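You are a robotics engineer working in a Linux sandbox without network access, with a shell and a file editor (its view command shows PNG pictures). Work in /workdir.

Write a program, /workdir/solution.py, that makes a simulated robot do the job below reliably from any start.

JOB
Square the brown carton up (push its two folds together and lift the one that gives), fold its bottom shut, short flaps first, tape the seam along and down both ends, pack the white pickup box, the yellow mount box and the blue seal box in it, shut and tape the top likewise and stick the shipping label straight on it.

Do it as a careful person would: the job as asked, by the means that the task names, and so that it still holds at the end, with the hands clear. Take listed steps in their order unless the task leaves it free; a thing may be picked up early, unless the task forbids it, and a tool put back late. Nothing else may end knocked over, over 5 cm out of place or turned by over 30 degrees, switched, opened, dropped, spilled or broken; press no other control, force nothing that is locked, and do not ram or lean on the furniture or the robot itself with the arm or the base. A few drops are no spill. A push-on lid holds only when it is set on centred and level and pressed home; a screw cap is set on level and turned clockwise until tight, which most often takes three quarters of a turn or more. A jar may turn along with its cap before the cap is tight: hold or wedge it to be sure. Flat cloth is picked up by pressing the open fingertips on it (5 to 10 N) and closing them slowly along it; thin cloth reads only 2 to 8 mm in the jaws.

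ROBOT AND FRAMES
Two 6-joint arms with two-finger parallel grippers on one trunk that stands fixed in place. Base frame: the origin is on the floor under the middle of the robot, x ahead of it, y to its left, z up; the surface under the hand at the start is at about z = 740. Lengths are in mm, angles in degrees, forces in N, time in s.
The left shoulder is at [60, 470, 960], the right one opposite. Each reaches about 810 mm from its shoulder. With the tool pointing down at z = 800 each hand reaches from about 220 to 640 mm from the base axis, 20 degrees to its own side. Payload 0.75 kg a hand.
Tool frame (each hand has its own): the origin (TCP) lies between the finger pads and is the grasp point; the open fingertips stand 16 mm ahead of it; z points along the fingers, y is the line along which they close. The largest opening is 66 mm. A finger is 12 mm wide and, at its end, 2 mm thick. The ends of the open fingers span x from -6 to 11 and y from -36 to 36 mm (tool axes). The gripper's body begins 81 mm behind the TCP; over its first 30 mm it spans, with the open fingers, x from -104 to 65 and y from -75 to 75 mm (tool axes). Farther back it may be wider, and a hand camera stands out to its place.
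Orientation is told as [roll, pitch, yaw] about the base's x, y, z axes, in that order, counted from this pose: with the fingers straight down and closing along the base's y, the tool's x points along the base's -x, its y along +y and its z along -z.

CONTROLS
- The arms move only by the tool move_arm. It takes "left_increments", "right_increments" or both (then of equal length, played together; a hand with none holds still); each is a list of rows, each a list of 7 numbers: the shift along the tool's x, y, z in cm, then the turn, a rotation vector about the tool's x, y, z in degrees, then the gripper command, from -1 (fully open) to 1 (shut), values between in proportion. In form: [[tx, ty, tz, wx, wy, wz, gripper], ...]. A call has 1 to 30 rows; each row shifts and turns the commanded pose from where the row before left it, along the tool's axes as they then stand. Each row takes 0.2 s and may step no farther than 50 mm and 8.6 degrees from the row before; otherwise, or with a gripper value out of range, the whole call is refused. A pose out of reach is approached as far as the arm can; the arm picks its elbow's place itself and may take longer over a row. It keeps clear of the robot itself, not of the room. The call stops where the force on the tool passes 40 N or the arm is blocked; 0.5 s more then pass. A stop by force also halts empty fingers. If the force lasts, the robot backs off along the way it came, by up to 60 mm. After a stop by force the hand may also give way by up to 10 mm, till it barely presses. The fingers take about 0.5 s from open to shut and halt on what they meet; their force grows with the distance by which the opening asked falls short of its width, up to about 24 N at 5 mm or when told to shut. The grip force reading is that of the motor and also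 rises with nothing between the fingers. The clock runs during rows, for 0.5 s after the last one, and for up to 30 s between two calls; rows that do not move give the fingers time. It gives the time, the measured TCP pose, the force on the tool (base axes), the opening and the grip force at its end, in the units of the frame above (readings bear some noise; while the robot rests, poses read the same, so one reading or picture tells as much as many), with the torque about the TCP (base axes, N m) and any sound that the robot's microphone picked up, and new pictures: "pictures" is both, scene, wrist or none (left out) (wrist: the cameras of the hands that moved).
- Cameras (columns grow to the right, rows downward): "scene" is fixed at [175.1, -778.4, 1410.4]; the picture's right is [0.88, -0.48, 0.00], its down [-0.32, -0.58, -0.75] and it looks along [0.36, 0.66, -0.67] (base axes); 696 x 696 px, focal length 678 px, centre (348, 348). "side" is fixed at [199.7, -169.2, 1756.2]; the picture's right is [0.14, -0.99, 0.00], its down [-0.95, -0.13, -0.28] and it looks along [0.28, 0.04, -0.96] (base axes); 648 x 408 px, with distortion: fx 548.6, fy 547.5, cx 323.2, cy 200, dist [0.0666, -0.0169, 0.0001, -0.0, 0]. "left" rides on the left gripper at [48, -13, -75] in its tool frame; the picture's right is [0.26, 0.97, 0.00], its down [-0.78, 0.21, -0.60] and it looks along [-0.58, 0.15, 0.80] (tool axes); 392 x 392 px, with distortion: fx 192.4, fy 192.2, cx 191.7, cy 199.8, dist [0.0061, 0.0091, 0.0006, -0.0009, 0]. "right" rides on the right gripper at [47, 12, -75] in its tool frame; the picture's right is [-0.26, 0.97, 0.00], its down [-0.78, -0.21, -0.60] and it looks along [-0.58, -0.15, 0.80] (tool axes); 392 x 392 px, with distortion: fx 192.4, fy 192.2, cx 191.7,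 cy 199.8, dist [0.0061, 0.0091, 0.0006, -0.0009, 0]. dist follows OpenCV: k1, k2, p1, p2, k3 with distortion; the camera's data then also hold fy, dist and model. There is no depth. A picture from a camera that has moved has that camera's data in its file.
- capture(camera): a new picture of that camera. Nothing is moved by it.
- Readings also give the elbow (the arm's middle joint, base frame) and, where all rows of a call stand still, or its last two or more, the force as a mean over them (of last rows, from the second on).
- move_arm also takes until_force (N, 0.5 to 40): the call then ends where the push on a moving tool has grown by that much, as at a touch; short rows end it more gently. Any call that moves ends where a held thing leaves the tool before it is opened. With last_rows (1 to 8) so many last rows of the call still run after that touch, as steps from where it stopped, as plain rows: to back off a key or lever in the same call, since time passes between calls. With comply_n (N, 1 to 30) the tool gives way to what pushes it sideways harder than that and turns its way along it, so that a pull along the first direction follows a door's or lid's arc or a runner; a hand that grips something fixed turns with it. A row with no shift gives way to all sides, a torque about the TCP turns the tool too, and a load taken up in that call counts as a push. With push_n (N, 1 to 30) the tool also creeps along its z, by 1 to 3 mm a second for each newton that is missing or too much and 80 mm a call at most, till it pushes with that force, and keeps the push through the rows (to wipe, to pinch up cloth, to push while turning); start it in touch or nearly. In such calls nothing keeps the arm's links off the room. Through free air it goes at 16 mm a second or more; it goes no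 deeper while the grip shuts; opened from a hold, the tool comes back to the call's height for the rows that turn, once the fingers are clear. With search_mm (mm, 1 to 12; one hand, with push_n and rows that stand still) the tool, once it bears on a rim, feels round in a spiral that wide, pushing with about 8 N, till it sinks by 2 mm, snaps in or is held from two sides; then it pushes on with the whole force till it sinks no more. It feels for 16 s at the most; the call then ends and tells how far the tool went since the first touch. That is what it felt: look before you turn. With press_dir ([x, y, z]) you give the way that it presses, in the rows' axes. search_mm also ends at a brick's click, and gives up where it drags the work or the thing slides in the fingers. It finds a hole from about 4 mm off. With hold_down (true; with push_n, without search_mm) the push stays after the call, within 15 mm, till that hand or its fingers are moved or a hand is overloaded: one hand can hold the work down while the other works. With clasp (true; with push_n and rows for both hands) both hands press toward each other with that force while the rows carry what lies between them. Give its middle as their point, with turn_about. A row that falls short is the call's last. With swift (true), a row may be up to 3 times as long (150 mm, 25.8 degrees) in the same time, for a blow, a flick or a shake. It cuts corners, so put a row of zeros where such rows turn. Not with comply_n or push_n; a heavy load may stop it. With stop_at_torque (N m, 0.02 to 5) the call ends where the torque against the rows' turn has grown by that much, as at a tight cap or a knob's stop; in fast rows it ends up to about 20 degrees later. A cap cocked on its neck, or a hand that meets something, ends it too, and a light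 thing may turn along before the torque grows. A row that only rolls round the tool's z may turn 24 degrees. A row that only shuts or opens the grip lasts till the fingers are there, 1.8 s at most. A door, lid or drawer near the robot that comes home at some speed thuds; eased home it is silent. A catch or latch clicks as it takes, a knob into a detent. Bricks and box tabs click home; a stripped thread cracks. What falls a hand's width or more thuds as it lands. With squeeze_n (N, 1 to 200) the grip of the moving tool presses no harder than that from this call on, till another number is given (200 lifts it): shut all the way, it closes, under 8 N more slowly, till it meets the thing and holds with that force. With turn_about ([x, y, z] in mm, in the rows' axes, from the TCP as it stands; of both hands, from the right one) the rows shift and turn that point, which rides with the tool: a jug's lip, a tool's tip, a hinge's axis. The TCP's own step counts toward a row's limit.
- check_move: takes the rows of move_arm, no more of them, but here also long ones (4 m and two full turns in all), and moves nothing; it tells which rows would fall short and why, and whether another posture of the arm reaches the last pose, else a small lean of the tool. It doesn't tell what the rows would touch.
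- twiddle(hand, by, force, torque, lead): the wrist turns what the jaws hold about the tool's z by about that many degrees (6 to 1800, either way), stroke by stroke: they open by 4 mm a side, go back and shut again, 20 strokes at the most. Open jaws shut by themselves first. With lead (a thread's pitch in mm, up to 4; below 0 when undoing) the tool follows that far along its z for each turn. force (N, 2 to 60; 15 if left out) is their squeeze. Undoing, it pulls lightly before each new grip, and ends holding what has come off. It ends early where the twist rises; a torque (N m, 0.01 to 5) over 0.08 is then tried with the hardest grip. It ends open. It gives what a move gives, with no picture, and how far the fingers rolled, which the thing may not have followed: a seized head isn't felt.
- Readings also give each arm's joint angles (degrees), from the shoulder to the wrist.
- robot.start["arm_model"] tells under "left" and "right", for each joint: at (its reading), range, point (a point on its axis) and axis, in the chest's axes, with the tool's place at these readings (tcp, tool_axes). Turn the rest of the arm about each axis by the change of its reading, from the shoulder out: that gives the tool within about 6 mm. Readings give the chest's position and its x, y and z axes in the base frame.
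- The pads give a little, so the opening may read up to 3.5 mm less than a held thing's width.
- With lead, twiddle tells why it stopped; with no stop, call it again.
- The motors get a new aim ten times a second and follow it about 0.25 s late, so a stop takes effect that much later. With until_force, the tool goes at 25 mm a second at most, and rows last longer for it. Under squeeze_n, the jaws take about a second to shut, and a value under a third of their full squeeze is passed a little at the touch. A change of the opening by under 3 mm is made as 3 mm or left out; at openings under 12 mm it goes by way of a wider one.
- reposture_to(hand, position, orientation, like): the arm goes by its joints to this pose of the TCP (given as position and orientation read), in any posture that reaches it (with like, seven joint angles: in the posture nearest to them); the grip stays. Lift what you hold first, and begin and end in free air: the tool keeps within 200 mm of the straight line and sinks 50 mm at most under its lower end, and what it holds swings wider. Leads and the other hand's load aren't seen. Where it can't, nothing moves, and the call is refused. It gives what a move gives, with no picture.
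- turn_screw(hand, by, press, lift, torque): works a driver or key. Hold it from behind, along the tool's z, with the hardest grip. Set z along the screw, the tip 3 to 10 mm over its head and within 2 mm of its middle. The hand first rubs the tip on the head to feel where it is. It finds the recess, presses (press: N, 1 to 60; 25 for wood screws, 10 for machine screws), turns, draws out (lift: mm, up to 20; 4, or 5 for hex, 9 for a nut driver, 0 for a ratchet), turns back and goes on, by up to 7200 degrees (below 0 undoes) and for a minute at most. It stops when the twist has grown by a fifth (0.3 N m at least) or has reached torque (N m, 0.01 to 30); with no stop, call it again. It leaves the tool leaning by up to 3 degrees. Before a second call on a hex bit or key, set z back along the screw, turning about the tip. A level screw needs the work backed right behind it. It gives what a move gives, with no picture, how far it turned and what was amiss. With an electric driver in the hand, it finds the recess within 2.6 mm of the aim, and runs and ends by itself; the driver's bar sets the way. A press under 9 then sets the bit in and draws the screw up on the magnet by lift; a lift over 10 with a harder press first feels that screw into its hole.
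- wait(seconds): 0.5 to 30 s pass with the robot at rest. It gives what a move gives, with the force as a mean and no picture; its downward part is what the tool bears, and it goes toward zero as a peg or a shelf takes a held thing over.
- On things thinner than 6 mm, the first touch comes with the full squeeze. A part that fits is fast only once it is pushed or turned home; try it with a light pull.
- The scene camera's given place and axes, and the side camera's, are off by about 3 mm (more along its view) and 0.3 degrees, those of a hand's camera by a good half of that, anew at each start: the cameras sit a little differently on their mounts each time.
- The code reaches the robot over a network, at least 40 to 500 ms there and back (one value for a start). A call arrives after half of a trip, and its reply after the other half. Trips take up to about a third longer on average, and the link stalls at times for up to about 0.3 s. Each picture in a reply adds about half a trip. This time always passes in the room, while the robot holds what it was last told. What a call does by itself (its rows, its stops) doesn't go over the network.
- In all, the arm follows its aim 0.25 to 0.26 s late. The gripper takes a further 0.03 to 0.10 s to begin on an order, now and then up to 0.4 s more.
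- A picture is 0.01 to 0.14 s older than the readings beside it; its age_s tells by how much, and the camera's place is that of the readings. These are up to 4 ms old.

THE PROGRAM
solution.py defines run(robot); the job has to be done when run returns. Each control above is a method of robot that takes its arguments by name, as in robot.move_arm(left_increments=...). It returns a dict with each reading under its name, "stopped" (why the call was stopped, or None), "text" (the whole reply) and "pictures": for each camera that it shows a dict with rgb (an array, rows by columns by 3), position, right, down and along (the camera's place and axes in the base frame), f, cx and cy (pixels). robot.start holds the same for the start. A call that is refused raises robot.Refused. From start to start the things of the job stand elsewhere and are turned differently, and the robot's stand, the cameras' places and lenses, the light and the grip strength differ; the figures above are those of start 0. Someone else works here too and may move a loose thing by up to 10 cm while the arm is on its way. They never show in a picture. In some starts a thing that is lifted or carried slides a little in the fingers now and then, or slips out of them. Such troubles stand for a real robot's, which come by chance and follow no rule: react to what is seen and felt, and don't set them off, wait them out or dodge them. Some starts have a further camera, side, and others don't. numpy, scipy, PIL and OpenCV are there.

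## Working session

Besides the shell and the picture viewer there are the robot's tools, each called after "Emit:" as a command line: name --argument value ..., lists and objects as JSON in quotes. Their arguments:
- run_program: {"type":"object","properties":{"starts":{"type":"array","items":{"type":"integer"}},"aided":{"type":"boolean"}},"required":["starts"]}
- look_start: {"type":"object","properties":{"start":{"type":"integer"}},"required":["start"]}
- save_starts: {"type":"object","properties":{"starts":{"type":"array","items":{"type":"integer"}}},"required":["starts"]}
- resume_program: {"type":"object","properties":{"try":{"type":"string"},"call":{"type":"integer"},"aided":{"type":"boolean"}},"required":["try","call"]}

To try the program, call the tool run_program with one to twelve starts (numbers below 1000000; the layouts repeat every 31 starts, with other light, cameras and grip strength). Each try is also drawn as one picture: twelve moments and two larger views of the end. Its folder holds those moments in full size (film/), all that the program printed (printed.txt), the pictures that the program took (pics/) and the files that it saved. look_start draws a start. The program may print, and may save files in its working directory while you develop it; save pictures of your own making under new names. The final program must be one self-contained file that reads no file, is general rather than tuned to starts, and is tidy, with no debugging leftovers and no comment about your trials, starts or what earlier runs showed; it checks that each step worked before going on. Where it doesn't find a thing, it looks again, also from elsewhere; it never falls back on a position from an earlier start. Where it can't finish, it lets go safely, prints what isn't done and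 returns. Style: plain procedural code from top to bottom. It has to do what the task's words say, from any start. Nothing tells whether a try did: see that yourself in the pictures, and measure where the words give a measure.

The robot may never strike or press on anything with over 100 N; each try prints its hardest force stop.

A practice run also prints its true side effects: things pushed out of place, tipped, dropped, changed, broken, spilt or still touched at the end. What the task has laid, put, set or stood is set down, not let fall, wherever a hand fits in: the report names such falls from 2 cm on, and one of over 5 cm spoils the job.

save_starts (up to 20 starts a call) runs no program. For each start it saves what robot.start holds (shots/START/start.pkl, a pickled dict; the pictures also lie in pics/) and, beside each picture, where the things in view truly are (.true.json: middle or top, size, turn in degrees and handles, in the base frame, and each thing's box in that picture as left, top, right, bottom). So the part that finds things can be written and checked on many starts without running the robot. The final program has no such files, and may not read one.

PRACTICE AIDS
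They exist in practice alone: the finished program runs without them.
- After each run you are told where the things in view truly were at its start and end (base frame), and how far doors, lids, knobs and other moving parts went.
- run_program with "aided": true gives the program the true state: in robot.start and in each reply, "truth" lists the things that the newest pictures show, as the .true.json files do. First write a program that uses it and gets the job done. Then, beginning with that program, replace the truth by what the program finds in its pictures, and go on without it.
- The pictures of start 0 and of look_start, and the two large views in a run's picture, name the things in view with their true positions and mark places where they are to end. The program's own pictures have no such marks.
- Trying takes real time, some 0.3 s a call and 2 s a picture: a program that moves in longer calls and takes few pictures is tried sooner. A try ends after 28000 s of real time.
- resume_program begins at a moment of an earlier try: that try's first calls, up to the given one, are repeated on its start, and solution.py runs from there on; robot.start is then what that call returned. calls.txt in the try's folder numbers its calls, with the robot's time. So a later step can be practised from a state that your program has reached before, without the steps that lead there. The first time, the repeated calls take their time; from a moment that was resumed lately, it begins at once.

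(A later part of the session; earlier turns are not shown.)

```bash
cd /workdir; cat dev/p/0_geometry.py dev/p/1_0motion.py
```

```text
"""Erects a flat carton, tapes its bottom, packs three boxes, tapes its top and labels it.

Lengths are in mm, angles in degrees and forces in N. Poses are 4x4 matrices in the base frame.
Everything is found with the two hand cameras, after the arms have been calibrated on the flat carton.
"""
from itertools import product
from types import SimpleNamespace

import cv2
import numpy as np
from scipy.ndimage import gaussian_filter, map_coordinates
from scipy.spatial import cKDTree
from scipy.spatial.transform import Rotation


class Trouble(Exception):
    """A step did not work."""


# ---------------------------------------------------------------- geometry

X, Y, Z = np.eye(3)


def sin(angle):
    return np.sin(np.radians(angle))


def cos(angle):
    return np.cos(np.radians(angle))


def wrap(angle, period=360):
    return (angle + period / 2) % period - period / 2


def bearing(vector):
    return np.degrees(np.arctan2(vector[1], vector[0]))


def norm(vector):
    return float(np.linalg.norm(vector))


def unit(vector):
    return np.asarray(vector, float) / norm(vector)


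def rx(angle):
    c, s = cos(angle), sin(angle)
    return np.array([[1, 0, 0], [0, c, -s], [0, s, c]])


def ry(angle):
    c, s = cos(angle), sin(angle)
    return np.array([[c, 0, s], [0, 1, 0], [-s, 0, c]])


def rz(angle):
    c, s = cos(angle), sin(angle)
    return np.array([[c, -s, 0], [s, c, 0], [0, 0, 1]])


def rotation(vector):
    return cv2.Rodrigues(np.radians(np.asarray(vector, float)))[0]


def rotation_vector(matrix):
    return Rotation.from_matrix(matrix).as_rotvec(degrees=True)


def axes(z, y):
    """The orientation with this z axis whose y axis is nearest to y."""
    z = unit(z)
    y = unit(y - z * np.dot(y, z))
    return np.column_stack([np.cross(y, z), y, z])


def pose(position=(0, 0, 0), orientation=np.eye(3)):
    matrix = np.eye(4)
    matrix[:3, :3], matrix[:3, 3] = orientation, position
    return matrix


def turned(orientation, about=(0, 0, 0)):
    return pose(about - orientation @ about, orientation)


def inverse(frame):
    return pose(-frame[:3, :3].T @ frame[:3, 3], frame[:3, :3].T)


def shifted(frame, shift):
    return pose(frame[:3, 3] + shift, frame[:3, :3])


def apply(frame, points):
    return np.asarray(points, float) @ frame[:3, :3].T + frame[:3, 3]


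def blend(a, b, share):
    turn = rotation_vector(a[:3, :3].T @ b[:3, :3])
    return pose(a[:3, 3] + (b[:3, 3] - a[:3, 3]) * share, a[:3, :3] @ rotation(turn * share))


def shares(count):
    return np.arange(1, count + 1) / count


# A solid is a cuboid, given as the pose of its middle and its half sizes.
CORNERS = np.array(list(product((-1, 1), repeat=3)), float)
EDGES = np.array([(a, b) for a in range(8) for b in range(a) if np.abs(CORNERS[a] - CORNERS[b]).sum() == 2])


def cuboid(low, high, frame=np.eye(4)):
    return frame @ pose(np.add(low, high) / 2), np.abs(np.subtract(high, low)) / 2


def placed(frame, solids):
    return [(frame @ middle, half) for middle, half in solids]


def corners(solids):
    return np.array([apply(middle, CORNERS * half) for middle, half in solids])


def wire(solids, spacing):
    """Points along the edges of the solids."""
    return np.vstack([np.linspace(box[a], box[b], int(norm(box[a] - box[b]) / spacing) + 2)
                      for box in corners(solids) for a, b in EDGES])


def gap(points, solids):
    """The least distance of the points from the solids; below zero where one is inside."""
    least = 999.0
    for middle, half in solids:
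        out = np.abs((points - middle[:3, 3]) @ middle[:3, :3]) - half
        least = min(least, (np.linalg.norm(np.maximum(out, 0), axis=1) + np.minimum(out.max(1), 0)).min())
    return least


# ---------------------------------------------------------------- the arms' build

LEFT, RIGHT = SIDES = ("left", "right")
OTHER = {LEFT: RIGHT, RIGHT: LEFT}
SIGN = {LEFT: -1, RIGHT: 1}
SHOULDER = {LEFT: np.array([60.0, 470, 960]), RIGHT: np.array([60.0, -470, 960])}
UPPER_ARM, FOREARM, HAND = np.array([60.0, 0, 300]), 300.0, 199.7
REACH = norm(UPPER_ARM) + FOREARM
LIMITS = np.array([[-175, 175], [-104, 70], [2, 178], [-175, 175], [-105, 126], [-175, 175]], float)
STIFFNESS = np.array([70, 230, 350, 55, 200, 10.0])  # N m per radian
TOOL_AXES = np.array([[0, 0, 1.0], [0, 1, 0], [-1, 0, 0]])
DOWN = np.diag([-1.0, 1, -1])
OPEN = 66.0
mounting = {side: np.eye(4) for side in SIDES}  # how far each arm stands off its nominal place

# Points of the hand, in the tool's frame.
TIP, PAD, TIP_EDGE = np.array([3.5, 0, 16]), np.array([3.5, 0, 10]), np.array([9.5, 0, 16])
HAND_BODY = np.vstack([
    wire([cuboid((-43, -75, -102), (27, 75, -81)), cuboid((36, -24, -95), (62, 24, -68)),
          cuboid((-123, -33, -137), (-60, 33, -93))], 10),
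    wire([cuboid((-45, -32, -170), (28, 32, -102)), cuboid((-28, -28, -225), (28, 28, -170))], 28)])
FINGER = np.vstack([np.vstack([np.linspace(tip, (x, y, -50), 10), np.linspace((x, y, -58), (x, y, -74), 3)])
                    for tip, x, y in (((-2.5, 0, 16), -33, 0), ((9.5, 0, 16), 26, 0),
                                      ((-2.5, 2, 16), -33, 27), ((9.5, 2, 16), 26, 27))])


def hand_points(opening):
    finger = FINGER + Y * opening / 2
    return np.vstack([HAND_BODY, finger, finger * (1, -1, 1)])


def chain(side, joints):
    """The tool's pose, and a point on each joint's axis with that axis."""
    s = SIGN[side]
    waist = rz(s * joints[0])
    upper = waist @ ry(joints[1])
    fore = upper @ ry(joints[2] - 90)
    rolled = fore @ rx(s * joints[3])
    bent = rolled @ ry(joints[4])
    elbow = SHOULDER[side] + upper @ UPPER_ARM
    wrist = elbow + FOREARM * fore[:, 0]
    tool = pose(wrist + HAND * bent[:, 0], bent @ rx(s * joints[5]) @ TOOL_AXES)
    points = np.array([SHOULDER[side], SHOULDER[side], elbow, wrist, wrist, wrist])
    spindles = np.array([s * Z, waist[:, 1], waist[:, 1], s * fore[:, 0], rolled[:, 1], s * bent[:, 0]])
    return mounting[side] @ tool, apply(mounting[side], points), spindles


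def tool_pose(side, joints):
    return chain(side, joints)[0]


def joints_for(side, tool, near=None):
    """The joint angles for a tool pose, or None where it is too far away."""
    s, tool = SIGN[side], inverse(mounting[side]) @ tool
    wrist = apply(tool, -HAND * Z) - SHOULDER[side]
    out, span, upper = norm(wrist[:2]), norm(wrist), norm(UPPER_ARM)
    if span > REACH - 0.5:
        return None
    inner = np.degrees(np.arccos(min(1, (upper ** 2 + span ** 2 - FOREARM ** 2) / (2 * upper * span))))
    rise = bearing((out, wrist[2])) + inner
    shoulder = bearing(UPPER_ARM[::2]) - rise
    pitch = -bearing((out - upper * cos(rise), wrist[2] - upper * sin(rise)))
    m = (rz(bearing(wrist)) @ ry(pitch)).T @ tool[:3, :3] @ TOOL_AXES.T
    bend, roll, spin = np.degrees(np.arccos(np.clip(m[0, 0], -1, 1))), bearing((-m[2, 0], m[1, 0])), bearing(m[0, :0:-1])
    both = [np.array([s * bearing(wrist), shoulder, pitch + 90 - shoulder,
                      s * wrap(roll + flip), way * bend, s * wrap(spin + flip)]) for flip, way in ((0, 1), (180, -1))]
    if near is None:
        return both[0] if abs(both[0][3]) < 125 else both[1]
    return min((near + wrap(joints - near) for joints in both), key=lambda joints: np.abs(joints - near).sum())


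def margin(joints):
    """How far the joints are from their limits."""
    return -99.0 if joints is None else np.minimum(joints - LIMITS[:, 0], LIMITS[:, 1] - joints).min()


def aimed(point, z, y, at=TIP):
    """The tool pose with these z and y axes that puts the hand's point `at` on `point`."""
    orientation = axes(z, y)
    return pose(point - orientation @ at, orientation)


def leaning(point, tilt, towards, roll=0, at=TIP):
    """The tool pose that points `tilt` off straight down, at the bearing `towards`, with `at` on `point`."""
    orientation = rz(towards) @ ry(-tilt) @ DOWN @ rz(roll)
    return pose(point - orientation @ at, orientation)


def eased(side, tool, spare=12):
    """The pose, leant towards the shoulder about the fingertips as far as the reach needs."""
    tip = apply(tool, TIP)
    hinge = np.cross(unit((tip - SHOULDER[side]) * (1, 1, 0)), Z)
    for angle in range(0, 64, 3):
        leant = turned(rotation(hinge * angle), tip) @ tool
        if norm(apply(leant, -HAND * Z) - SHOULDER[side]) < REACH - spare:
            return leant
    return tool


# ---------------------------------------------------------------- moving the arms

TABLE = 740.0
FIXTURES = [cuboid((-420, -700, 735), (178, 700, 835)), cuboid((-500, -1500, 640), (1500, 1500, TABLE))]
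REST = np.array([5.0, -15, 85, 0, 100, 5])

# What is known of the arms and of the things on the table; run() fills these in.
world = SimpleNamespace(robot=None)
arms = {}
things = {}


def say(text):
    print(text, flush=True)


def take_readings(reply):
    for side, arm in arms.items():
        if side + "_position" in reply:
            turn = Rotation.from_euler("xyz", reply[side + "_orientation"], degrees=True).as_matrix()
            coarse = np.delete(reply[side + "_joint angles"], 2)
            fine = joints_for(side, mounting[side] @ pose(reply[side + "_position"], turn @ DOWN), coarse)
            arm.read = fine if fine is not None and np.abs(fine - coarse).max() < 1.5 else coarse
            arm.opening, arm.force = reply[side + "_opening"], np.array(reply[side + "_force"])
    return reply


def joints_now(side):
    return arms[side].read + arms[side].offset


def joints_aimed(side):
    return arms[side].sent + arms[side].offset


def tool_now(side):
    return tool_pose(side, joints_now(side))


def tool_aimed(side):
    return tool_pose(side, joints_aimed(side))


def rows_for(side, poses):
    """The rows of move_arm that lead through the poses, and the joint angles that they end with."""
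    arm, rows = arms[side], []
    joints = arm.sent
    for goal in poses:
        before, joints = joints, joints_for(side, goal, joints + arm.offset)
        if joints is None or margin(joints - arm.offset) < 0:
            raise Trouble(f"the {side} hand cannot reach {np.round(goal[:3, 3])}")
        joints = joints - arm.offset
        step = inverse(tool_pose(side, before)) @ tool_pose(side, joints)
        rows.append([float(v) for v in (*step[:3, 3] / 10, *rotation_vector(step[:3, :3]), 1 - 2 * arm.jaws / OPEN)])
    return rows, joints


def apart(a, b, step, turn):
    return max(norm(b[:3, 3] - a[:3, 3]) / step, norm(rotation_vector(a[:3, :3].T @ b[:3, :3])) / turn)


def move(*stages, step=30, turn=7, pause=0, **options):
    """Moves through the stages, each a pose for one hand or both, and gives what was heard on the way."""
    last, path, heard = {side: tool_aimed(side) for side in stages[0]}, [], ""
    for stage in stages:
        count = int(max(apart(last[side], stage[side], step, turn) for side in last)) + 1
        path += [{side: blend(last[side], stage[side], share) for side in last} for share in shares(count)]
        last = stage
    path += [last] * pause
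    for first in range(0, len(path), 30):
        plans = {side: rows_for(side, [stage[side] for stage in path[first:first + 30]]) for side in last}
        reply = take_readings(world.robot.move_arm(**{side + "_increments": plans[side][0] for side in last}, **options))
        heard += str(reply.get("heard") or "")
        stopped = reply["stopped"] or next((key for key in reply if "out of reach" in key), None)
        for side in last:
            arms[side].sent = arms[side].read.copy() if stopped else plans[side][1]
        if stopped and "held thing" in stopped and all(arms[side].load is None for side in last):
            done = min(range(first, min(first + 30, len(path))),
                       key=lambda i: sum(apart(tool_now(side), path[i][side], step, turn) for side in last))
            return heard + move(*path[min(done + 1, len(path) - 1):], step=step + 1, turn=turn + 0.1, **options)
        if stopped:
            raise Trouble(stopped)
    return heard


def settle(goals, within=1.5, tries=2):
    """Takes out the sag and the friction by which the soft arms fall short of their aim."""
    for _ in range(tries):
        better = {}
        for side, goal in goals.items():
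            joints = joints_for(side, goal, joints_now(side))
            if norm(goal[:3, 3] - tool_now(side)[:3, 3]) > within and joints is not None:
                better[side] = tool_pose(side, joints_aimed(side) + joints - joints_now(side))
        if better:
            move(better)


def go(*stages, **options):
    move(*stages, **options)
    settle(stages[-1])


def pushing(side, tool, force, at=TIP):
    """The aim that makes the soft arm push with this force at the hand's point `at` when it stands at `tool`."""
    joints = joints_for(side, tool, joints_aimed(side))
    if joints is None:
        raise Trouble(f"the {side} hand cannot reach {np.round(tool[:3, 3])}")
    _, points, spindles = chain(side, joints)
    torques = np.cross(spindles, apply(tool, at) - points) @ force / 1000
    return tool_pose(side, joints + np.degrees(torques / STIFFNESS))


def jaws(sides, opening, squeeze=200):
    for side in sides:
        arms[side].jaws = float(np.clip(opening, 0, OPEN))
    move({side: tool_aimed(side) for side in sides}, pause=2, squeeze_n=squeeze)


def raised(goals, height):
    return {side: shifted(goal, height * Z) for side, goal in goals.items()}


def withdraw(sides, shift):
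    move({side: eased(side, shifted(tool_aimed(side), shift), 2) for side in sides})


def obstacles(but=()):
    return FIXTURES + [solid for name, thing in things.items() if name not in but and thing.frame is not None
                       for solid in placed(thing.frame, thing.solids)]


def arm_points(side, joints):
    """Points of the hand with its load, and points along the middle of the arm's links."""
    tool, points, _ = chain(side, joints)
    hand = hand_points(max(arms[side].opening, arms[side].jaws))
    if arms[side].load is not None:
        hand = np.vstack([hand, arms[side].load])
    return apply(tool, hand), np.vstack([np.linspace(points[2], points[3], 12), np.linspace(points[1], points[2], 8)])


def clearance(side, postures, solids, other=None):
    """The least room that the arm has in these postures, from the solids and from the other arm."""
    hand, links = (np.vstack(part) for part in zip(*(arm_points(side, joints) for joints in postures)))
    far_hand, far_links = map(cKDTree, arm_points(OTHER[side], joints_now(OTHER[side]) if other is None else other))
    room = [gap(hand, solids), gap(links, solids) - 30]
    for tree, points, thickness in ((far_hand, hand, 0), (far_hand, links, 30), (far_links, hand, 30), (far_links, links, 60)):
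        room.append(tree.query(points, distance_upper_bound=thickness + 60)[0].min() - thickness)
    return min(room)


def between(a, b):
    return [a + (b - a) * share for share in shares(int(np.abs(b - a).max() / 4.5) + 1)]


def travel(side, goal, but=(), want=25):
    """Takes a hand to a pose, or to a posture, by a way that keeps clear of everything known."""
    start, end = joints_aimed(side), goal if goal.ndim == 1 else joints_for(side, goal)
    if margin(end) < 0:
        raise Trouble(f"the {side} hand cannot reach {np.round(goal[:3, 3])}")
    solids = obstacles(but)
    want = min(want, clearance(side, [start, end], solids) - 2)

    def retreats(joints):
        tool = tool_pose(side, joints)
        back = unit((SHOULDER[side] - tool[:3, 3]) * (1, 1, 0))
        shifts = (60 * Z, 140 * Z, 90 * (back + Z), 200 * back + 130 * Z, 100 * back + 240 * Z, -70 * tool[:3, 2])
        vias = [joints_for(side, eased(side, shifted(tool, shift)), joints) for shift in shifts]
        return [[]] + [[via] for via in vias if margin(via) > 6]

    routes = [[start, *a, *middle, *b, end] for a in retreats(start) for b in retreats(end) for middle in ([], [REST])]
    known, best, most = {}, None, -999
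    for route in sorted(routes, key=lambda r: np.abs(np.diff(r, axis=0)).max(1).sum()):
        room = 999
        for a, b in zip(route, route[1:]):
            if room > most:
                key = a.tobytes() + b.tobytes()
                if key not in known:
                    known[key] = clearance(side, between(a, b), solids)
                room = min(room, known[key])
        if room > most:
            best, most = route, room
        if most >= want:
            break
    if most < min(want, 4):
        raise Trouble(f"the {side} hand finds no free way")
    move(*({side: tool_pose(side, joints)} for a, b in zip(best, best[1:]) for joints in between(a, b)), step=46, turn=8.2)


def rest(*sides):
    for side in sides:
        if np.abs(joints_aimed(side) - REST).max() > 8:
            travel(side, REST)


def wake(robot):
    world.robot = robot
    things.clear()
    for side in SIDES:
        mounting[side] = np.eye(4)
        arms[side] = SimpleNamespace(offset=np.zeros(6), load=None, jaws=OPEN)
    take_readings(robot.start)
    for side, arm in arms.items():
        arm.sent = arm.read.copy()
        arm.lens = arm.mount = inverse(tool_now(side)) @ camera_in(robot.start["pictures"][side])
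```

```bash
cd /workdir; cat dev/p/1a_shapes.py dev/p/2_vision.py
```

```text
# ---------------------------------------------------------------- the things' shapes

# The carton's own frame: x along the front wall, y towards the top flaps, z towards the back wall.
LONG, SHORT, FLAP, CARD = 220.0, 150.0, 75.0, 3.5
HINGE = {"front": 50.5, "right": 47.0, "back": 50.5, "left": 47.0}  # of a wall's flaps, from the wall's middle
BOTTOM, TOP = -1, 1
FLAT = 2.0


def carton_shape(skew=90.0, flaps=None):
    """Walls and flaps; skew is the angle between the walls and flaps gives the angle of each (wall, end) that is bent."""
    across = SHORT * np.array([cos(skew), 0, sin(skew)])
    corner = -(across + LONG * X) / 2
    walls = {"front": (pose(corner), LONG), "right": (pose(corner + LONG * X, ry(-skew)), SHORT),
             "back": (pose(-corner, ry(180)), LONG), "left": (pose(corner + across, ry(180 - skew)), SHORT)}
    solids = []
    for name, (frame, length) in walls.items():
        solids.append(cuboid((0, -HINGE[name], -CARD), (length, HINGE[name], 0), frame))
        for end in (BOTTOM, TOP):
            hinge = pose(end * HINGE[name] * Y, rx(end * (flaps or {}).get((name, end), 0)))
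            solids.append(cuboid((3, 0, -CARD), (length - 3, end * FLAP, 0), frame @ hinge))
    return solids


def disc(centre, radius, low, high, slices=8):
    half = radius * np.array([cos(90 / slices), sin(90 / slices)])
    return [cuboid((*-half, low), (*half, high), pose((*centre, 0), rz(180 * k / slices))) for k in range(slices)]


def standing(size):
    return [cuboid((-size[0] / 2, -size[1] / 2, 0), (size[0] / 2, size[1] / 2, size[2]))]


def on_table(x, y, yaw):
    return pose((x, y, TABLE), rz(yaw))


def place_of(frame):
    return np.array([*frame[:2, 3], bearing(frame[:2, 0])])


# All other things have their frame on the table, under their middle.
CARTON, GUN, FEEDER, LEAFLET = "brown carton", "tape gun", "label feeder", "leaflet"
BOXES = {"white box": (110, 40, 34), "yellow box": (85, 46, 40), "blue box": (56, 56, 30)}
FLAT_SHAPE = placed(pose((CARD + SHORT * sin(FLAT) / 2) * Z), carton_shape(FLAT))

LABEL = cuboid((-57, -38, 74.5), (57, 38, 75))
GUN_RED = disc((37, 7.5), 37.8, 52.5, 53.5) + [cuboid((-151, -31.5, 15), (-21.5, -9, 42))]
ROLLER, ROLLER_RADIUS = np.array([141.5, -50.5, 29]), 12.0
SHAPES = {
    GUN: disc((37, 7.5), 55, 0, 58, 4) + [cuboid((-153, -31, 14), (-22, -9, 44)), cuboid((-45, -40, 0), (125, 0, 4)),
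                                          cuboid((90, -45, 0), (135, -20, 56)), *disc(ROLLER[:2], ROLLER_RADIUS, 0, 56, 2)],
    FEEDER: [cuboid((-33, -60, 0), (85, 60, 75)), LABEL],
    LEAFLET: [cuboid((0, -212, 0), (110, 212, 325), pose(orientation=ry(35))), cuboid((0, -212, 0), (195, 212, 20))],
    **{name: standing(size) for name, size in BOXES.items()}}


# ---------------------------------------------------------------- seeing

FINGER_SHADE = np.array([(x, y, z) for z, xs, thickness in ((17, (-7, 11), 4), (-20, (-21, 20), 20), (-50, (-34, 31), 28),
                                                            (-62, (-30, 30), 28)) for x in xs for y in (-1, thickness)], float)


def camera_in(picture):
    return pose(picture["position"], np.column_stack([picture[axis] for axis in ("right", "down", "along")]))


def camera_of(view):
    return tool_pose(view.side, view.read + arms[view.side].offset) @ arms[view.side].mount


def project(view, camera, points):
    """Column and row of the points in the view's picture, and their depth."""
    local = (points - camera[:3, 3]) @ camera[:3, :3]
    return local[..., :2] / np.maximum(local[..., 2:], 1) * view.focal + view.centre, local[..., 2]


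def paint(view, camera, bodies, scale=1):
    """Where the view shows the convex bodies, each given by its corners."""
    image = np.zeros(np.multiply(view.rgb.shape[:2], scale), np.uint8)
    for body in bodies:
        pixels, depth = project(view, camera, body)
        if (depth > 6).sum() > 2:
            pixels = np.clip((pixels[depth > 6] + 0.5) * scale - 0.5, -3000, 3000)
            cv2.fillConvexPoly(image, cv2.convexHull(np.round(pixels * 8).astype(np.int32)), 1, shift=3)
    return image


def sample(image, pixels, order=1, outside=0):
    return map_coordinates(image, np.moveaxis(pixels, -1, 0)[::-1], order=order, cval=outside)


def snapshot(side):
    picture = world.robot.capture(camera=side)["pictures"][side]
    arm, other = arms[side], OTHER[side]
    read = joints_for(side, mounting[side] @ camera_in(picture) @ inverse(arm.lens), arm.read)
    view = SimpleNamespace(side=side, read=arm.read.copy() if read is None else read,
                           focal=np.array([picture["f"], picture.get("fy", picture["f"])]),
                           centre=np.array([picture["cx"], picture["cy"]]) - 0.5)
    matrix = np.vstack([np.column_stack([np.diag(view.focal), view.centre]), Z])
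    view.rgb = cv2.undistort(np.ascontiguousarray(picture["rgb"]), matrix, np.asarray(picture.get("dist", np.zeros(5)), float))
    view.opening, view.other = arm.opening, (arms[other].read.copy(), arms[other].opening)
    return develop(view)


def develop(view):
    """Marks what the robot hides in the view, and gives its colours as logarithms of their ratio to the table's."""
    other = OTHER[view.side]
    tool, points, _ = chain(other, view.other[0] + arms[other].offset)
    limbs = [point + 28 * CORNERS for link in (1, 2) for point in np.linspace(points[link], points[link + 1], 8)]
    stand = corners([cuboid((60, y, 790), (170, y + 100, 825)) for y in range(-600, 600, 100)])
    hidden = paint(view, camera_of(view), [apply(tool, hand_points(view.other[1])), *limbs, *stand])
    finger = FINGER_SHADE + Y * view.opening / 2
    hidden |= paint(view, arms[view.side].lens, [finger, finger * (1, -1, 1)])
    view.hidden = cv2.dilate(hidden | (view.rgb.max(2) == 0).astype(np.uint8), np.ones((9, 9), np.uint8))
    view.hidden[:3] = view.hidden[-3:] = view.hidden[:, :3] = view.hidden[:, -3:] = 1
    view.colour = gaussian_filter(view.rgb.astype(np.float32), (0.6, 0.6, 0))
    bluish = (brown(view) < -0.6) & (view.hidden == 0)
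    table = np.median(view.colour[bluish], axis=0) if bluish.sum() > 1500 else np.array([105, 135, 175])
    view.red, view.green, view.blue = np.moveaxis(np.log((view.colour + 20) / (table + 20)).astype(np.float32), 2, 0)
    return view


def brown(view):
    red, green, blue = np.moveaxis(view.colour, 2, 0)
    return (red - blue) / (red + green + blue + 150) / 0.12


def unprinted(score):
    return cv2.morphologyEx(score, cv2.MORPH_CLOSE, cv2.getStructuringElement(cv2.MORPH_ELLIPSE, (5, 5)))


def white(view):
    return unprinted(np.minimum(view.red / 0.55, (view.blue + 0.15) / 0.3))


def yellow(view):
    return unprinted((2.2 * view.green - 1.2 * view.red - view.blue) / 0.25)


def blue(view):
    return unprinted((1.7 * view.blue - 0.7 * view.red) / 0.25)


def red(view):
    return (view.red + view.blue - 2 * view.green - 0.15) / 0.4


def warm(view):
    return (view.red - view.blue) / 0.6


def tabletop(view):
    return np.minimum((0.22 - np.abs(view.red - view.blue)) / 0.08, (view.green + 0.6) / 0.1)


def gaze(target, tilt, towards, roll, distance):
    """The tool pose that has the target in the part of the picture that the fingers leave free."""
    return leaning(target, tilt, towards, roll, at=np.array([15, 0, distance]))


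def view_from(side, goal):
    travel(side, goal)
    take_readings(world.robot.wait(seconds=0.5))
    return snapshot(side)


def outline(view, camera, boxes, spacing=5):
    """Points on the outline that the boxes have in the view, as weights on their corners, and the outward normals."""
    first, second = ((np.arange(len(boxes))[:, None] * 8 + end).ravel() for end in EDGES.T)
    ends = boxes.reshape(-1, 3)
    counts = (np.linalg.norm(ends[first] - ends[second], axis=1) / spacing).astype(int)
    share = np.concatenate([(np.arange(count) + 0.5) / max(count, 1) for count in counts])[:, None]
    first, second = np.repeat(first, counts), np.repeat(second, counts)
    points = ends[first] * (1 - share) + ends[second] * share
    pixels, depth = project(view, camera, points)
    along = project(view, camera, points + (ends[second] - ends[first]) * 0.01)[0] - pixels
    normals = along[:, ::-1] * (1, -1) / (np.linalg.norm(along, axis=1, keepdims=True) + 1e-9)
    filled = paint(view, camera, boxes, 2)
    ahead, behind = (sum(sample(filled, (pixels + way * step * normals) * 2 + 0.5, 0, 1) for step in (0.9, 4)) > 0 for way in (1, -1))
    keep = (ahead != behind) & (depth > 20) & (sample(view.hidden, pixels, 0, 1) == 0)
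    return (first[keep], second[keep], share[keep]), (normals * np.where(ahead, -1, 1)[:, None])[keep]


def spots_on(boxes, weights):
    first, second, share = weights
    ends = boxes.reshape(-1, 3)
    return ends[first] * (1 - share) + ends[second] * share


def edges_near(view, score, pixels, normals, reach):
    """The place along each normal where the score falls most steeply, and whether there is such an edge."""
    steps = np.arange(-reach - 1.5, reach + 1.51, 0.5)
    lines = pixels[:, None] + steps[:, None] * normals[:, None]
    fall = gaussian_filter(-2 * np.gradient(sample(score, lines), axis=1), (0, 1)) * (sample(view.hidden, lines, 0, 1) == 0)
    peak = np.zeros(fall.shape, bool)
    peak[:, 2:-2] = (fall[:, 2:-2] >= fall[:, 1:-3]) & (fall[:, 2:-2] > fall[:, 3:-1]) & (fall[:, 3:-1] != 0) & (fall[:, 1:-3] != 0)
    best = np.clip((fall * peak * (1 - 0.3 * np.abs(steps) / reach)).argmax(1), 1, len(steps) - 2)
    before, at, after = (fall[np.arange(len(best)), best + k] for k in (-1, 0, 1))
    offset = steps[best] + 0.25 * (before - after) / np.minimum(before - 2 * at + after, -1e-6)
    return pixels + offset[:, None] * normals, peak[np.arange(len(best)), best] & (at > 0.15)


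def fit(views, tint, scene, guess, spread, reaches=(14, 8, 4, 2.5)):
    """Fits the outline of a model to the edges of a tint in the views.

    scene(values) gives the cameras and the corners of the model's solids. The result is the fitted values,
    the share of the outline that lies on an edge, and the number of outline points that were in sight.
    """
    scores = [tint(view) for view in views]
    values = guess = np.array(guess, float)

    def misses(trial):
        cameras, boxes = scene(trial)
        return np.concatenate([((project(view, camera, spots_on(boxes, weights))[0] - edge) * normals).sum(1)[found]
                               for view, camera, (weights, normals, edge, found) in zip(views, cameras, matches)])

    for reach in reaches:
        cameras, boxes = scene(values)
        matches = []
        for view, camera, score in zip(views, cameras, scores):
            weights, normals = outline(view, camera, boxes)
            pixels = project(view, camera, spots_on(boxes, weights))[0]
            matches.append((weights, normals, *edges_near(view, score, pixels, normals, reach)))
        miss = misses(values)
        # The last unknown is the width by which blur and dark cut edges make every outline look smaller.
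        slopes = np.column_stack([(misses(values + nudge) - miss) * 1000 for nudge in np.diag(spread) / 1000]
                                 + [np.full(len(miss), 0.3)])
        prior, step = np.append((values - guess) / spread, 0), np.zeros(len(values) + 1)
        for width in np.geomspace(reach, max(0.7, reach / 6), 6):
            weighted = slopes.T / (1 + ((miss + slopes @ step) / width) ** 2) / (1 + width ** 2)
            step = -np.linalg.solve(weighted @ slopes + np.eye(len(step)), weighted @ miss + prior)
        values = values + step[:-1] * spread
    in_sight = sum(len(normals) for _, normals, _, _ in matches)
    return values, (np.abs(miss + slopes @ step) < 1.3).sum() / max(in_sight, 1), in_sight


def fit_shape(views, tint, shape, guess, spread, **options):
    """As fit, for a shape(values) that gives solids in the base frame."""
    cameras = [camera_of(view) for view in views]
    return fit(views, tint, lambda values: (cameras, corners(shape(values))), guess, spread, **options)


def from_above(views, tint, height, area, cell):
    """How much of the tint the views show in each cell of a level plane; area is its least and greatest x and y."""
    xs, ys = (np.arange(low, high, cell) for low, high in np.transpose(area))
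    points = np.dstack([*np.meshgrid(xs, ys, indexing="ij"), np.full((len(xs), len(ys)), height)])
    total, weight = np.zeros((2, len(xs), len(ys)))
    for view in views:
        camera = camera_of(view)
        pixels, depth = project(view, camera, points)
        steep = ((camera[2, 3] - height) / np.linalg.norm(points - camera[:3, 3], axis=2)) ** 3
        seen = steep * (depth > 20) * (sample(view.hidden, pixels, 0, 1) == 0)
        total += seen * sample(np.clip(tint(view), 0, 1), pixels)
        weight += seen
    return total / (weight + 0.05), points


def best_place(evidence, points, stencil, radius, yaws):
    """The x, y and yaw at which a stencil agrees best with a map of evidence, and how well."""
    cell = points[1, 0, 0] - points[0, 0, 0]
    ticks = np.arange(-int(radius / cell), int(radius / cell) + 1) * cell
    grid = np.dstack(np.meshgrid(ticks, ticks, indexing="ij"))
    found = []
    for yaw in yaws:
        inside, around = stencil(*np.moveaxis(grid @ rz(yaw)[:2, :2], 2, 0))
        kernel = inside / inside.sum() - around / around.sum()
        agreement = cv2.filter2D(evidence.astype(np.float32), -1, kernel.astype(np.float32), borderType=cv2.BORDER_CONSTANT)
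        cell_of_best = np.unravel_index(agreement.argmax(), agreement.shape)
        found.append((agreement[cell_of_best], (*points[cell_of_best][:2], yaw)))
    merit, place = max(found)
    return np.array(place), merit


def oblong(length, width, rim):
    def stencil(x, y):
        out = np.maximum(np.abs(x) - length / 2, np.abs(y) - width / 2)
        return out < 0, (out >= 0) & (out < rim)
    return stencil
```

```bash
cd /workdir; cat dev/p/3_survey.py; cat dev/h.py dev/mock.py dev/lay.py dev/ds.py dev/ed.py; cat solution.py; cat dev/l
```

```text
# ---------------------------------------------------------------- finding the things

WORKSPACE = (130, -720), (800, 640)


def gun_stencil(x, y):
    out = np.minimum(np.hypot(x - 37, y - 7.5) - 38, np.maximum(np.abs(x + 86) - 65, np.abs(y + 20) - 12))
    return out < 0, (out >= 0) & (out < 14)


def leaflet_stencil(x, y):
    inside = (np.abs(x - 30) < 30) & (np.abs(y) < 210)
    return inside, (np.abs(x - 15) < 45) & (np.abs(y) < 240) & ~inside


# Of each thing: its tint, the height and the stencil of that tint from above, the tinted solids and its turns.
LOOKS = {
    FEEDER: (white, 75, oblong(114, 76, 14), [LABEL], range(-90, 90, 5)),
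    GUN: (red, 48, gun_stencil, GUN_RED, range(-180, 180, 4)),
    **{name: (tint, BOXES[name][2], oblong(*BOXES[name][:2], 12), SHAPES[name], range(-90, 90, 6))
       for name, tint in zip(BOXES, (white, yellow, blue))}}


def footprint(frame, solids):
    return cv2.convexHull(corners(placed(frame, solids)).reshape(-1, 3)[:, :2].astype(np.float32))[:, 0]


def blot(evidence, points, but=()):
    """The evidence without the cells on which known things stand."""
    evidence, cell = evidence.copy(), points[1, 0, 0] - points[0, 0, 0]
    for name, thing in things.items():
        if name not in but and thing.frame is not None:
            cells = (footprint(thing.frame, thing.solids) - points[0, 0, :2]) / cell
            cv2.fillConvexPoly(evidence, np.round(cells[:, ::-1]).astype(np.int32), 0)
    return evidence


def locate(name, views, area=WORKSPACE):
    """The frame of a thing that the views show within the area, or None."""
    tint, height, stencil, solids, yaws = LOOKS[name]
    evidence, points = from_above(views, tint, TABLE + height, area, 3)
    place, merit = best_place(blot(evidence, points, [name]), points, stencil, 175 if name == GUN else 80, yaws)
    place, support, in_sight = fit_shape(views, tint, lambda values: placed(on_table(*values), solids), place,
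                                         np.array([5, 5, 5]), reaches=(5, 3, 2.5))
    note(name, place, merit, support, in_sight)
    return on_table(*place) if merit > 0.25 and support > 0.4 and in_sight > 25 else None


def look_at(side, target, tilt, towards, distance, but=()):
    """A view of the target from about that direction and distance, in the handiest posture that has room."""
    solids, choice = obstacles(but), []
    for lean, turn, roll, back in product((0, 12, -12, 25), (0, 25, -25), range(-135, 181, 45), (0, 50)):
        joints = joints_for(side, gaze(target, tilt + lean, towards + turn, roll, distance + back))
        if margin(joints) > 6 and joints[2] > 15:
            cost = abs(lean) + abs(turn) * sin(abs(tilt)) + back / 4 + np.abs(joints - joints_aimed(side)).max() / 12
            choice.append((cost, joints))
    for _, joints in sorted(choice, key=lambda entry: entry[0]):
        if clearance(side, [joints], solids) > 30:
            return view_from(side, joints)
    raise Trouble(f"the {side} hand finds no place to look from")


def side_of(point):
    return LEFT if point[1] > 0 else RIGHT


def sweep(side, spots):
    rest(OTHER[side])
    return [view_from(side, gaze(np.array([x, -SIGN[side] * y, TABLE]), tilt, 0, SIGN[side] * roll, 350))
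            for x, y, tilt, roll in spots]


def survey():
    """Views of the whole table within reach."""
    spots = (240, 520, -10, 0), (420, 500, 8, 20), (620, 380, 25, 0), (460, 150, 15, 0), (250, 220, -8, -20)
    return sweep(LEFT, spots) + sweep(RIGHT, spots)


def second_survey():
    """Views of the table from elsewhere."""
    spots = (330, 600, 0, 80), (560, 520, 20, -70), (330, 380, 0, -80), (560, 220, 22, 60), (330, 90, 5, 70)
    return sweep(RIGHT, spots) + sweep(LEFT, spots)


def calibration_views(side, target, count=7):
    """Views of the target from postures that differ as much as they can."""
    rest(OTHER[side])
    solids, choice = obstacles(), []
    for tilt, turn, roll, distance in product((5, 25, 45), range(-60, 61, 30), range(-135, 181, 45), (190, 280)):
        joints = joints_for(side, gaze(target, tilt, bearing(target - SHOULDER[side]) + turn, roll, distance))
        if margin(joints) > 12 and joints[2] > 25 and joints[4] > 20 and clearance(side, [joints], solids) > 50:
            choice.append(joints)
    weight, chosen = np.array([3, 3, 2, 1.2, 1.2, 0.6]), [np.median(choice, axis=0)]
    for _ in range(count):
        chosen.append(max(choice, key=lambda joints: min(norm((joints - other) * weight) for other in chosen)))
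    return [view_from(side, joints) for joints in sorted(chosen[1:], key=lambda joints: joints[5])]


def spot_flat_carton(views):
    evidence, points = from_above(views, lambda view: 2 * brown(view) - 0.5, TABLE + 8, WORKSPACE, 8)
    place, merit = best_place(evidence, points, oblong(LONG + SHORT, 2 * (HINGE["front"] + FLAP), 40), 290, range(-180, 0, 4))
    return place if merit > 0.35 else None


def calibrate(views, place):
    """Finds the errors of the joints' readings and of the cameras' and arms' mounts from the flat carton's outline."""
    boxes = corners(FLAT_SHAPE)

    def scene(values):
        for side, own in zip(SIDES, values[3:].reshape(2, -1)):
            arms[side].offset, arms[side].mount = own[:6], arms[side].lens @ pose(own[6:9], rotation(own[9:12]))
            mounting[side] = pose(own[12:15]) @ turned(rotation([*own[15:], 0]), SHOULDER[side])
        return [camera_of(view) for view in views], apply(on_table(*values[:3]), boxes)

    spread = np.array([25, 25, 6] + 2 * ([4] * 6 + [1.5] * 3 + [0.2] * 3 + [2.5] * 3 + [0.4] * 2))
    values, support, _ = fit(views, brown, scene, [*place] + [0] * 34, spread, reaches=(30, 20, 12, 6, 3, 2.5))
    scene(values)
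    return values[:3], support


def slot_first(views, place):
    """The flat carton's place, turned so that the slots of its upper layer lie on the side of its negative x."""
    def dark(x):
        slots = apply(on_table(*place), [(x, y, 3 * CARD) for y in (-105, -90, -75, 75, 90, 105)])
        shades = []
        for view in views:
            pixels = project(view, camera_of(view), slots)[0]
            shades += list(sample(view.red, pixels)[sample(view.hidden, pixels, 0, 1) == 0])
        return -np.median(shades)
    return place if dark((SHORT - LONG) / 2) > dark((LONG - SHORT) / 2) else place + (0, 0, 180)


def find_table(views):
    """Notes the outline of the table's top, and the leaflet that stands on it."""
    evidence, points = from_above(views, tabletop, TABLE, ((100, -800), (880, 800)), 5)
    top = cv2.morphologyEx((evidence > 0.5).astype(np.uint8), cv2.MORPH_OPEN, np.ones((5, 5), np.uint8))
    _, parts, sizes, _ = cv2.connectedComponentsWithStats(top)
    top = np.isin(parts, 1 + np.flatnonzero(sizes[1:, cv2.CC_STAT_AREA] > 1500))
    world.table = cv2.convexHull(points[top][:, :2].astype(np.float32))
    covered = np.zeros(top.shape)
    cv2.fillConvexPoly(covered, cv2.convexHull(np.argwhere(top)[:, ::-1].astype(np.int32)), 1)
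    place, merit = best_place(blot(covered * (1 - evidence), points), points, leaflet_stencil, 250, range(-40, 41, 2))
    note(LEAFLET, place, merit)
    if merit > 0.6:
        things[LEAFLET] = SimpleNamespace(frame=on_table(*place), solids=SHAPES[LEAFLET])


def inside_table(point):
    return cv2.pointPolygonTest(world.table, (float(point[0]), float(point[1])), True)


def note(*values):
    pass

# dev harness: taps the robot, logs, keeps views and truth
import os; os.environ['OMP_NUM_THREADS']=os.environ['OPENBLAS_NUM_THREADS']='1'
import sys,os,pickle,time,traceback,copy,glob,numpy as np
sys.path.insert(0,'/workdir/dev')
import prog as P
np.set_printoptions(suppress=True,precision=1,linewidth=200)
D=dict(calls=0,truth={},views=[],log=[],clock=0.,tag='')
def log(*a):
    with open('log.txt','a') as f: f.write('%4d %6.1f '%(D['calls'],D['clock'])+' '.join(str(x) for x in a)+'\n')
P.say=log
class Tap:
    def __init__(s,r): s.r=r; s.start=r.start; s.Refused=r.Refused; s.see(r.start)
    def see(s,r):
        D['clock']=r.get('clock',D['clock']); D['last']={t['name']:t for t in r.get('truth') or []}; D['truth'].update(D['last'])
    def __getattr__(s,n):
        def f(**k):
            r=getattr(s.r,n)(**k); D['calls']+=1; s.see(r)
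            D['log'].append((D['calls'],n,{a:b for a,b in r.items() if a not in('pictures','text')}))
            if r.get('stopped'): log('STOP',r['stopped'][:100])
            if r.get('heard'): log('heard',r['heard'])
            return r
        return f
_snap=P.snapshot
def snapshot(side,*a,**k):
    v=_snap(side,*a,**k); v.truth=D['last']; v.tag=D['tag']; v.call=D['calls']; D['views'].append(v); return v
P.snapshot=snapshot
def save(): pickle.dump(dict(views=D['views'],truth=D['truth'],log=D['log'],arms=P.arms,things=P.things,mounting=P.mounting),open('data.pkl','wb'))
def guard(f):
    def run(robot):
        t=time.time()
        try: f(Tap(robot))
        except Exception as e:
            tb=traceback.extract_tb(sys.exc_info()[2]); log('ERROR',[(x.name,x.lineno) for x in tb[1:]],repr(e))
        log('end, real %.0f s'%(time.time()-t)); save()
    return run
import sys,os,glob,json,importlib.util,pickle,numpy as np
sys.path.insert(0,'/workdir/dev')
from scipy.spatial.transform import Rotation as Rot
import prog as P, lay
class Mock:
    class Refused(Exception): pass
    def __init__(s,n):
        s.start=pickle.load(open(f'/workdir/shots/{n}/start.pkl','rb')); s.start['truth']=list(lay.truth(n).values()); s.t=0
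        s.q={k:np.delete(s.start[k+'_joint angles'],2) for k in P.SIDES}; s.o={k:66. for k in P.SIDES}
        s.T={k:P.pose(s.start[k+'_position'],Rot.from_euler('xyz',s.start[k+'_orientation'],degrees=True).as_matrix()@P.DOWN) for k in P.SIDES}
        s.lens={k:P.inverse(s.T[k])@P.camera_in(s.start['pictures'][k]) for k in P.SIDES}; s.watch=None
    def rep(s):
        r={'stopped':None,'clock':s.t}
        for k in P.SIDES:
            q=s.q[k]; r.update({k+'_position':list(s.T[k][:3,3]),k+'_orientation':list(Rot.from_matrix(s.T[k][:3,:3]@P.DOWN).as_euler('xyz',degrees=True)),k+'_joint angles':[q[0],q[1],0,*q[2:]],k+'_force':[0,0,0],k+'_opening':s.o[k]})
        return r
    def move_arm(s,**kw):
        n=max(len(kw.get(k+'_increments') or []) for k in P.SIDES)
        for i in range(n):
            for k in P.SIDES:
                for row in (kw.get(k+'_increments') or [])[i:i+1]:
                    assert np.linalg.norm(row[:3])<=5.001 and np.linalg.norm(row[3:6])<=8.6 and abs(row[6])<=1,row
                    s.T[k]=s.T[k]@P.pose(np.array(row[:3])*10,P.rotation(row[3:6])); s.q[k]=P.joints_for(k,s.T[k],s.q[k]); s.o[k]=33*(1-row[6])
            if s.watch: s.watch(s)
        s.t+=0.8+0.2*n; return s.rep()
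    def capture(s,camera):
        p=dict(s.start['pictures'][camera]); C=s.T[camera]@s.lens[camera]; p.update(position=C[:3,3],right=C[:3,0],down=C[:3,1],along=C[:3,2]); return {'pictures':{camera:p}}
    def wait(s,seconds): s.t+=seconds; return s.rep()
if __name__=='__main__':
    os.makedirs('/tmp/dry',exist_ok=True); os.chdir('/tmp/dry'); open('log.txt','w')
    sp=importlib.util.spec_from_file_location('sol','/workdir/solution.py'); m=importlib.util.module_from_spec(sp); sp.loader.exec_module(m)
    for n in sys.argv[1:]: m.run(Mock(int(n)))
    print(open('log.txt').read()[-1500:])
import sys,glob,json,pickle,numpy as np
sys.path.insert(0,'/workdir/dev')
from base import *
def truth(n):
    T={}
    for f in sorted(glob.glob(f'/workdir/shots/{n}/pics/*.true.json')):
        for t in json.load(open(f))['things']: T[t['name']]=t
    return T
if __name__=='__main__':
  for n in range(31):
    T=truth(n); s='%2d'%n
    for k in ('brown carton','red tape gun','yellow mount box','blue seal box','white pickup box','shipping label'):
        t=T.get(k); s+=' | '+('%4d %4d %4d'%(*t['centre'][:2],t['yaw']) if t else ' '*14)
    s+=' | '+' '.join('%s %d %d %d'%(k[:6],*t['centre'][:2],t['yaw']) for k,t in T.items() if 'carton' not in k and 'box' not in k and 'gun' not in k and k!='shipping label')
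    print(s)
import sys,glob,pickle,numpy as np,cv2,time
sys.path.insert(0,'/workdir/dev')
import prog as P
from PIL import Image
np.set_printoptions(suppress=True,precision=1,linewidth=200)
RUNS=sorted(glob.glob('/workdir/runs/06[89]_*'))
def load(r):
    d=pickle.load(open(r+'/data.pkl','rb')); P.arms.update(d['arms']); P.things.clear(); P.mounting.update(d.get('mounting') or {k:np.eye(4) for k in P.SIDES}); return d
def loadc(r):
    d=load(r); c=pickle.load(open('/workdir/dev/cal.pkl','rb'))[r]
    for k,(o,m,b) in c[0].items(): P.arms[k].offset,P.arms[k].mount,P.mounting[k]=o,m,b
    for v in d['views']: P.develop(v)
    tr=flat_truth(d['truth']); d['gauge']=P.on_table(*c[1])@P.inverse(P.on_table(*tr)); d['flat']=c[1]; return d
def tru(d,name):
    t=d['truth'].get(name); return t and d['gauge']@P.on_table(*t['centre'][:2],t['yaw'])
def sheet(ims,cols,size,path='/tmp/a.png'):
    ims=[cv2.resize(np.ascontiguousarray(i if i.ndim==3 else np.dstack([i]*3)).astype(np.uint8),(size,int(size*i.shape[0]/i.shape[1])),interpolation=cv2.INTER_AREA) for i in ims]; H=max(i.shape[0] for i in ims)
    M=np.zeros(((len(ims)+cols-1)//cols*H,cols*size,3),np.uint8)
    for k,i in enumerate(ims): M[k//cols*H:k//cols*H+i.shape[0],k%cols*size:k%cols*size+size]=i
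    Image.fromarray(M).save(path)
def flat_truth(T):
    t=T['brown carton inside']; y=t['yaw']; return np.r_[np.array(t['top'][:2])+(P.rz(y)@[75,44.5,0])[:2],y]
import re,glob
def sub(f,a,b):
    f=glob.glob('/workdir/dev/p/'+f+'*')[0]; s=open(f).read(); assert s.count(a)==1,(f,s.count(a),a[:80]); open(f,'w').write(s.replace(a,b))
def put(code):
    """replace top-level functions by name wherever they are"""
    for part in re.split(r'\n\n\n(?=def )',code.strip('\n')):
        name=re.match(r'def (\w+)',part).group(1); hit=0
        for f in sorted(glob.glob('/workdir/dev/p/*.py')):
            s=open(f).read(); m=re.search(r'^def %s\(.*?\n(?=\n*(?:[^\s)]|\Z))'%name,s,re.S|re.M)
            if m: open(f,'w').write(s[:m.start()]+part.rstrip('\n')+'\n'+s[m.end():]); hit+=1; last=f; prev=name
        if not hit:
            s=open(last).read(); m=re.search(r'^def %s\(.*?\n(?=\n*(?:[^\s)]|\Z))'%prev,s,re.S|re.M); open(last,'w').write(s[:m.end()]+'\n\n'+part.rstrip('\n')+'\n'+s[m.end():]); prev=name
def drop(name):
    for f in sorted(glob.glob('/workdir/dev/p/*.py')):
        s=open(f).read(); m=re.search(r'^def %s\(.*?\n(?=[^\s)]|\Z)'%name,s,re.S|re.M)
        if m: open(f,'w').write(s[:m.start()]+s[m.end():])
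import sys; sys.path.insert(0,'/workdir/dev')
from h import *
@guard
def run(robot):
    P.wake(robot)
    P.things['unknown']=P.SimpleNamespace(frame=np.eye(4),solids=[P.cuboid((0,-900,700),(900,900,830)),P.cuboid((590,-900,700),(900,900,1010))])
    D['tag']='survey'; P.survey()
    T=D['truth']; c=np.mean([T[k]['centre'] for k in T if k.startswith('brown carton') and 'centre' in T[k]],axis=0)
    D['tag']='cal'
    for s in P.SIDES: P.calibration_views(s,c)
    P.things['unknown'].solids=[P.cuboid((0,-900,700),(900,900,815)),P.cuboid((650,-900,700),(900,900,1010))]
    for s,name in (('right','white pickup box'),('right','shipping label'),('left','yellow mount box'),('left','blue seal box'),('left','red tape gun')):
        D['tag']=name; P.rest(P.OTHER[s]); t=T.get(name)
        if not t: continue
        p=np.array([*t['centre'][:2],t['foot_top_z'][1]]); b=P.bearing(p-P.SHOULDER[s]); a=b+P.wrap(t['yaw']+90*('label' in name)-b,180)
        P.view_from(s,P.eased(s,P.leaning(p+[0,0,170 if 'gun' in name else 100],0,a))@P.pose([0,0,0]))
#!/bin/bash
d=$(ls -d /workdir/runs/* | tail -1); echo $d; cut -c1-${1:-200} $d/log.txt | tail -${2:-60}
```

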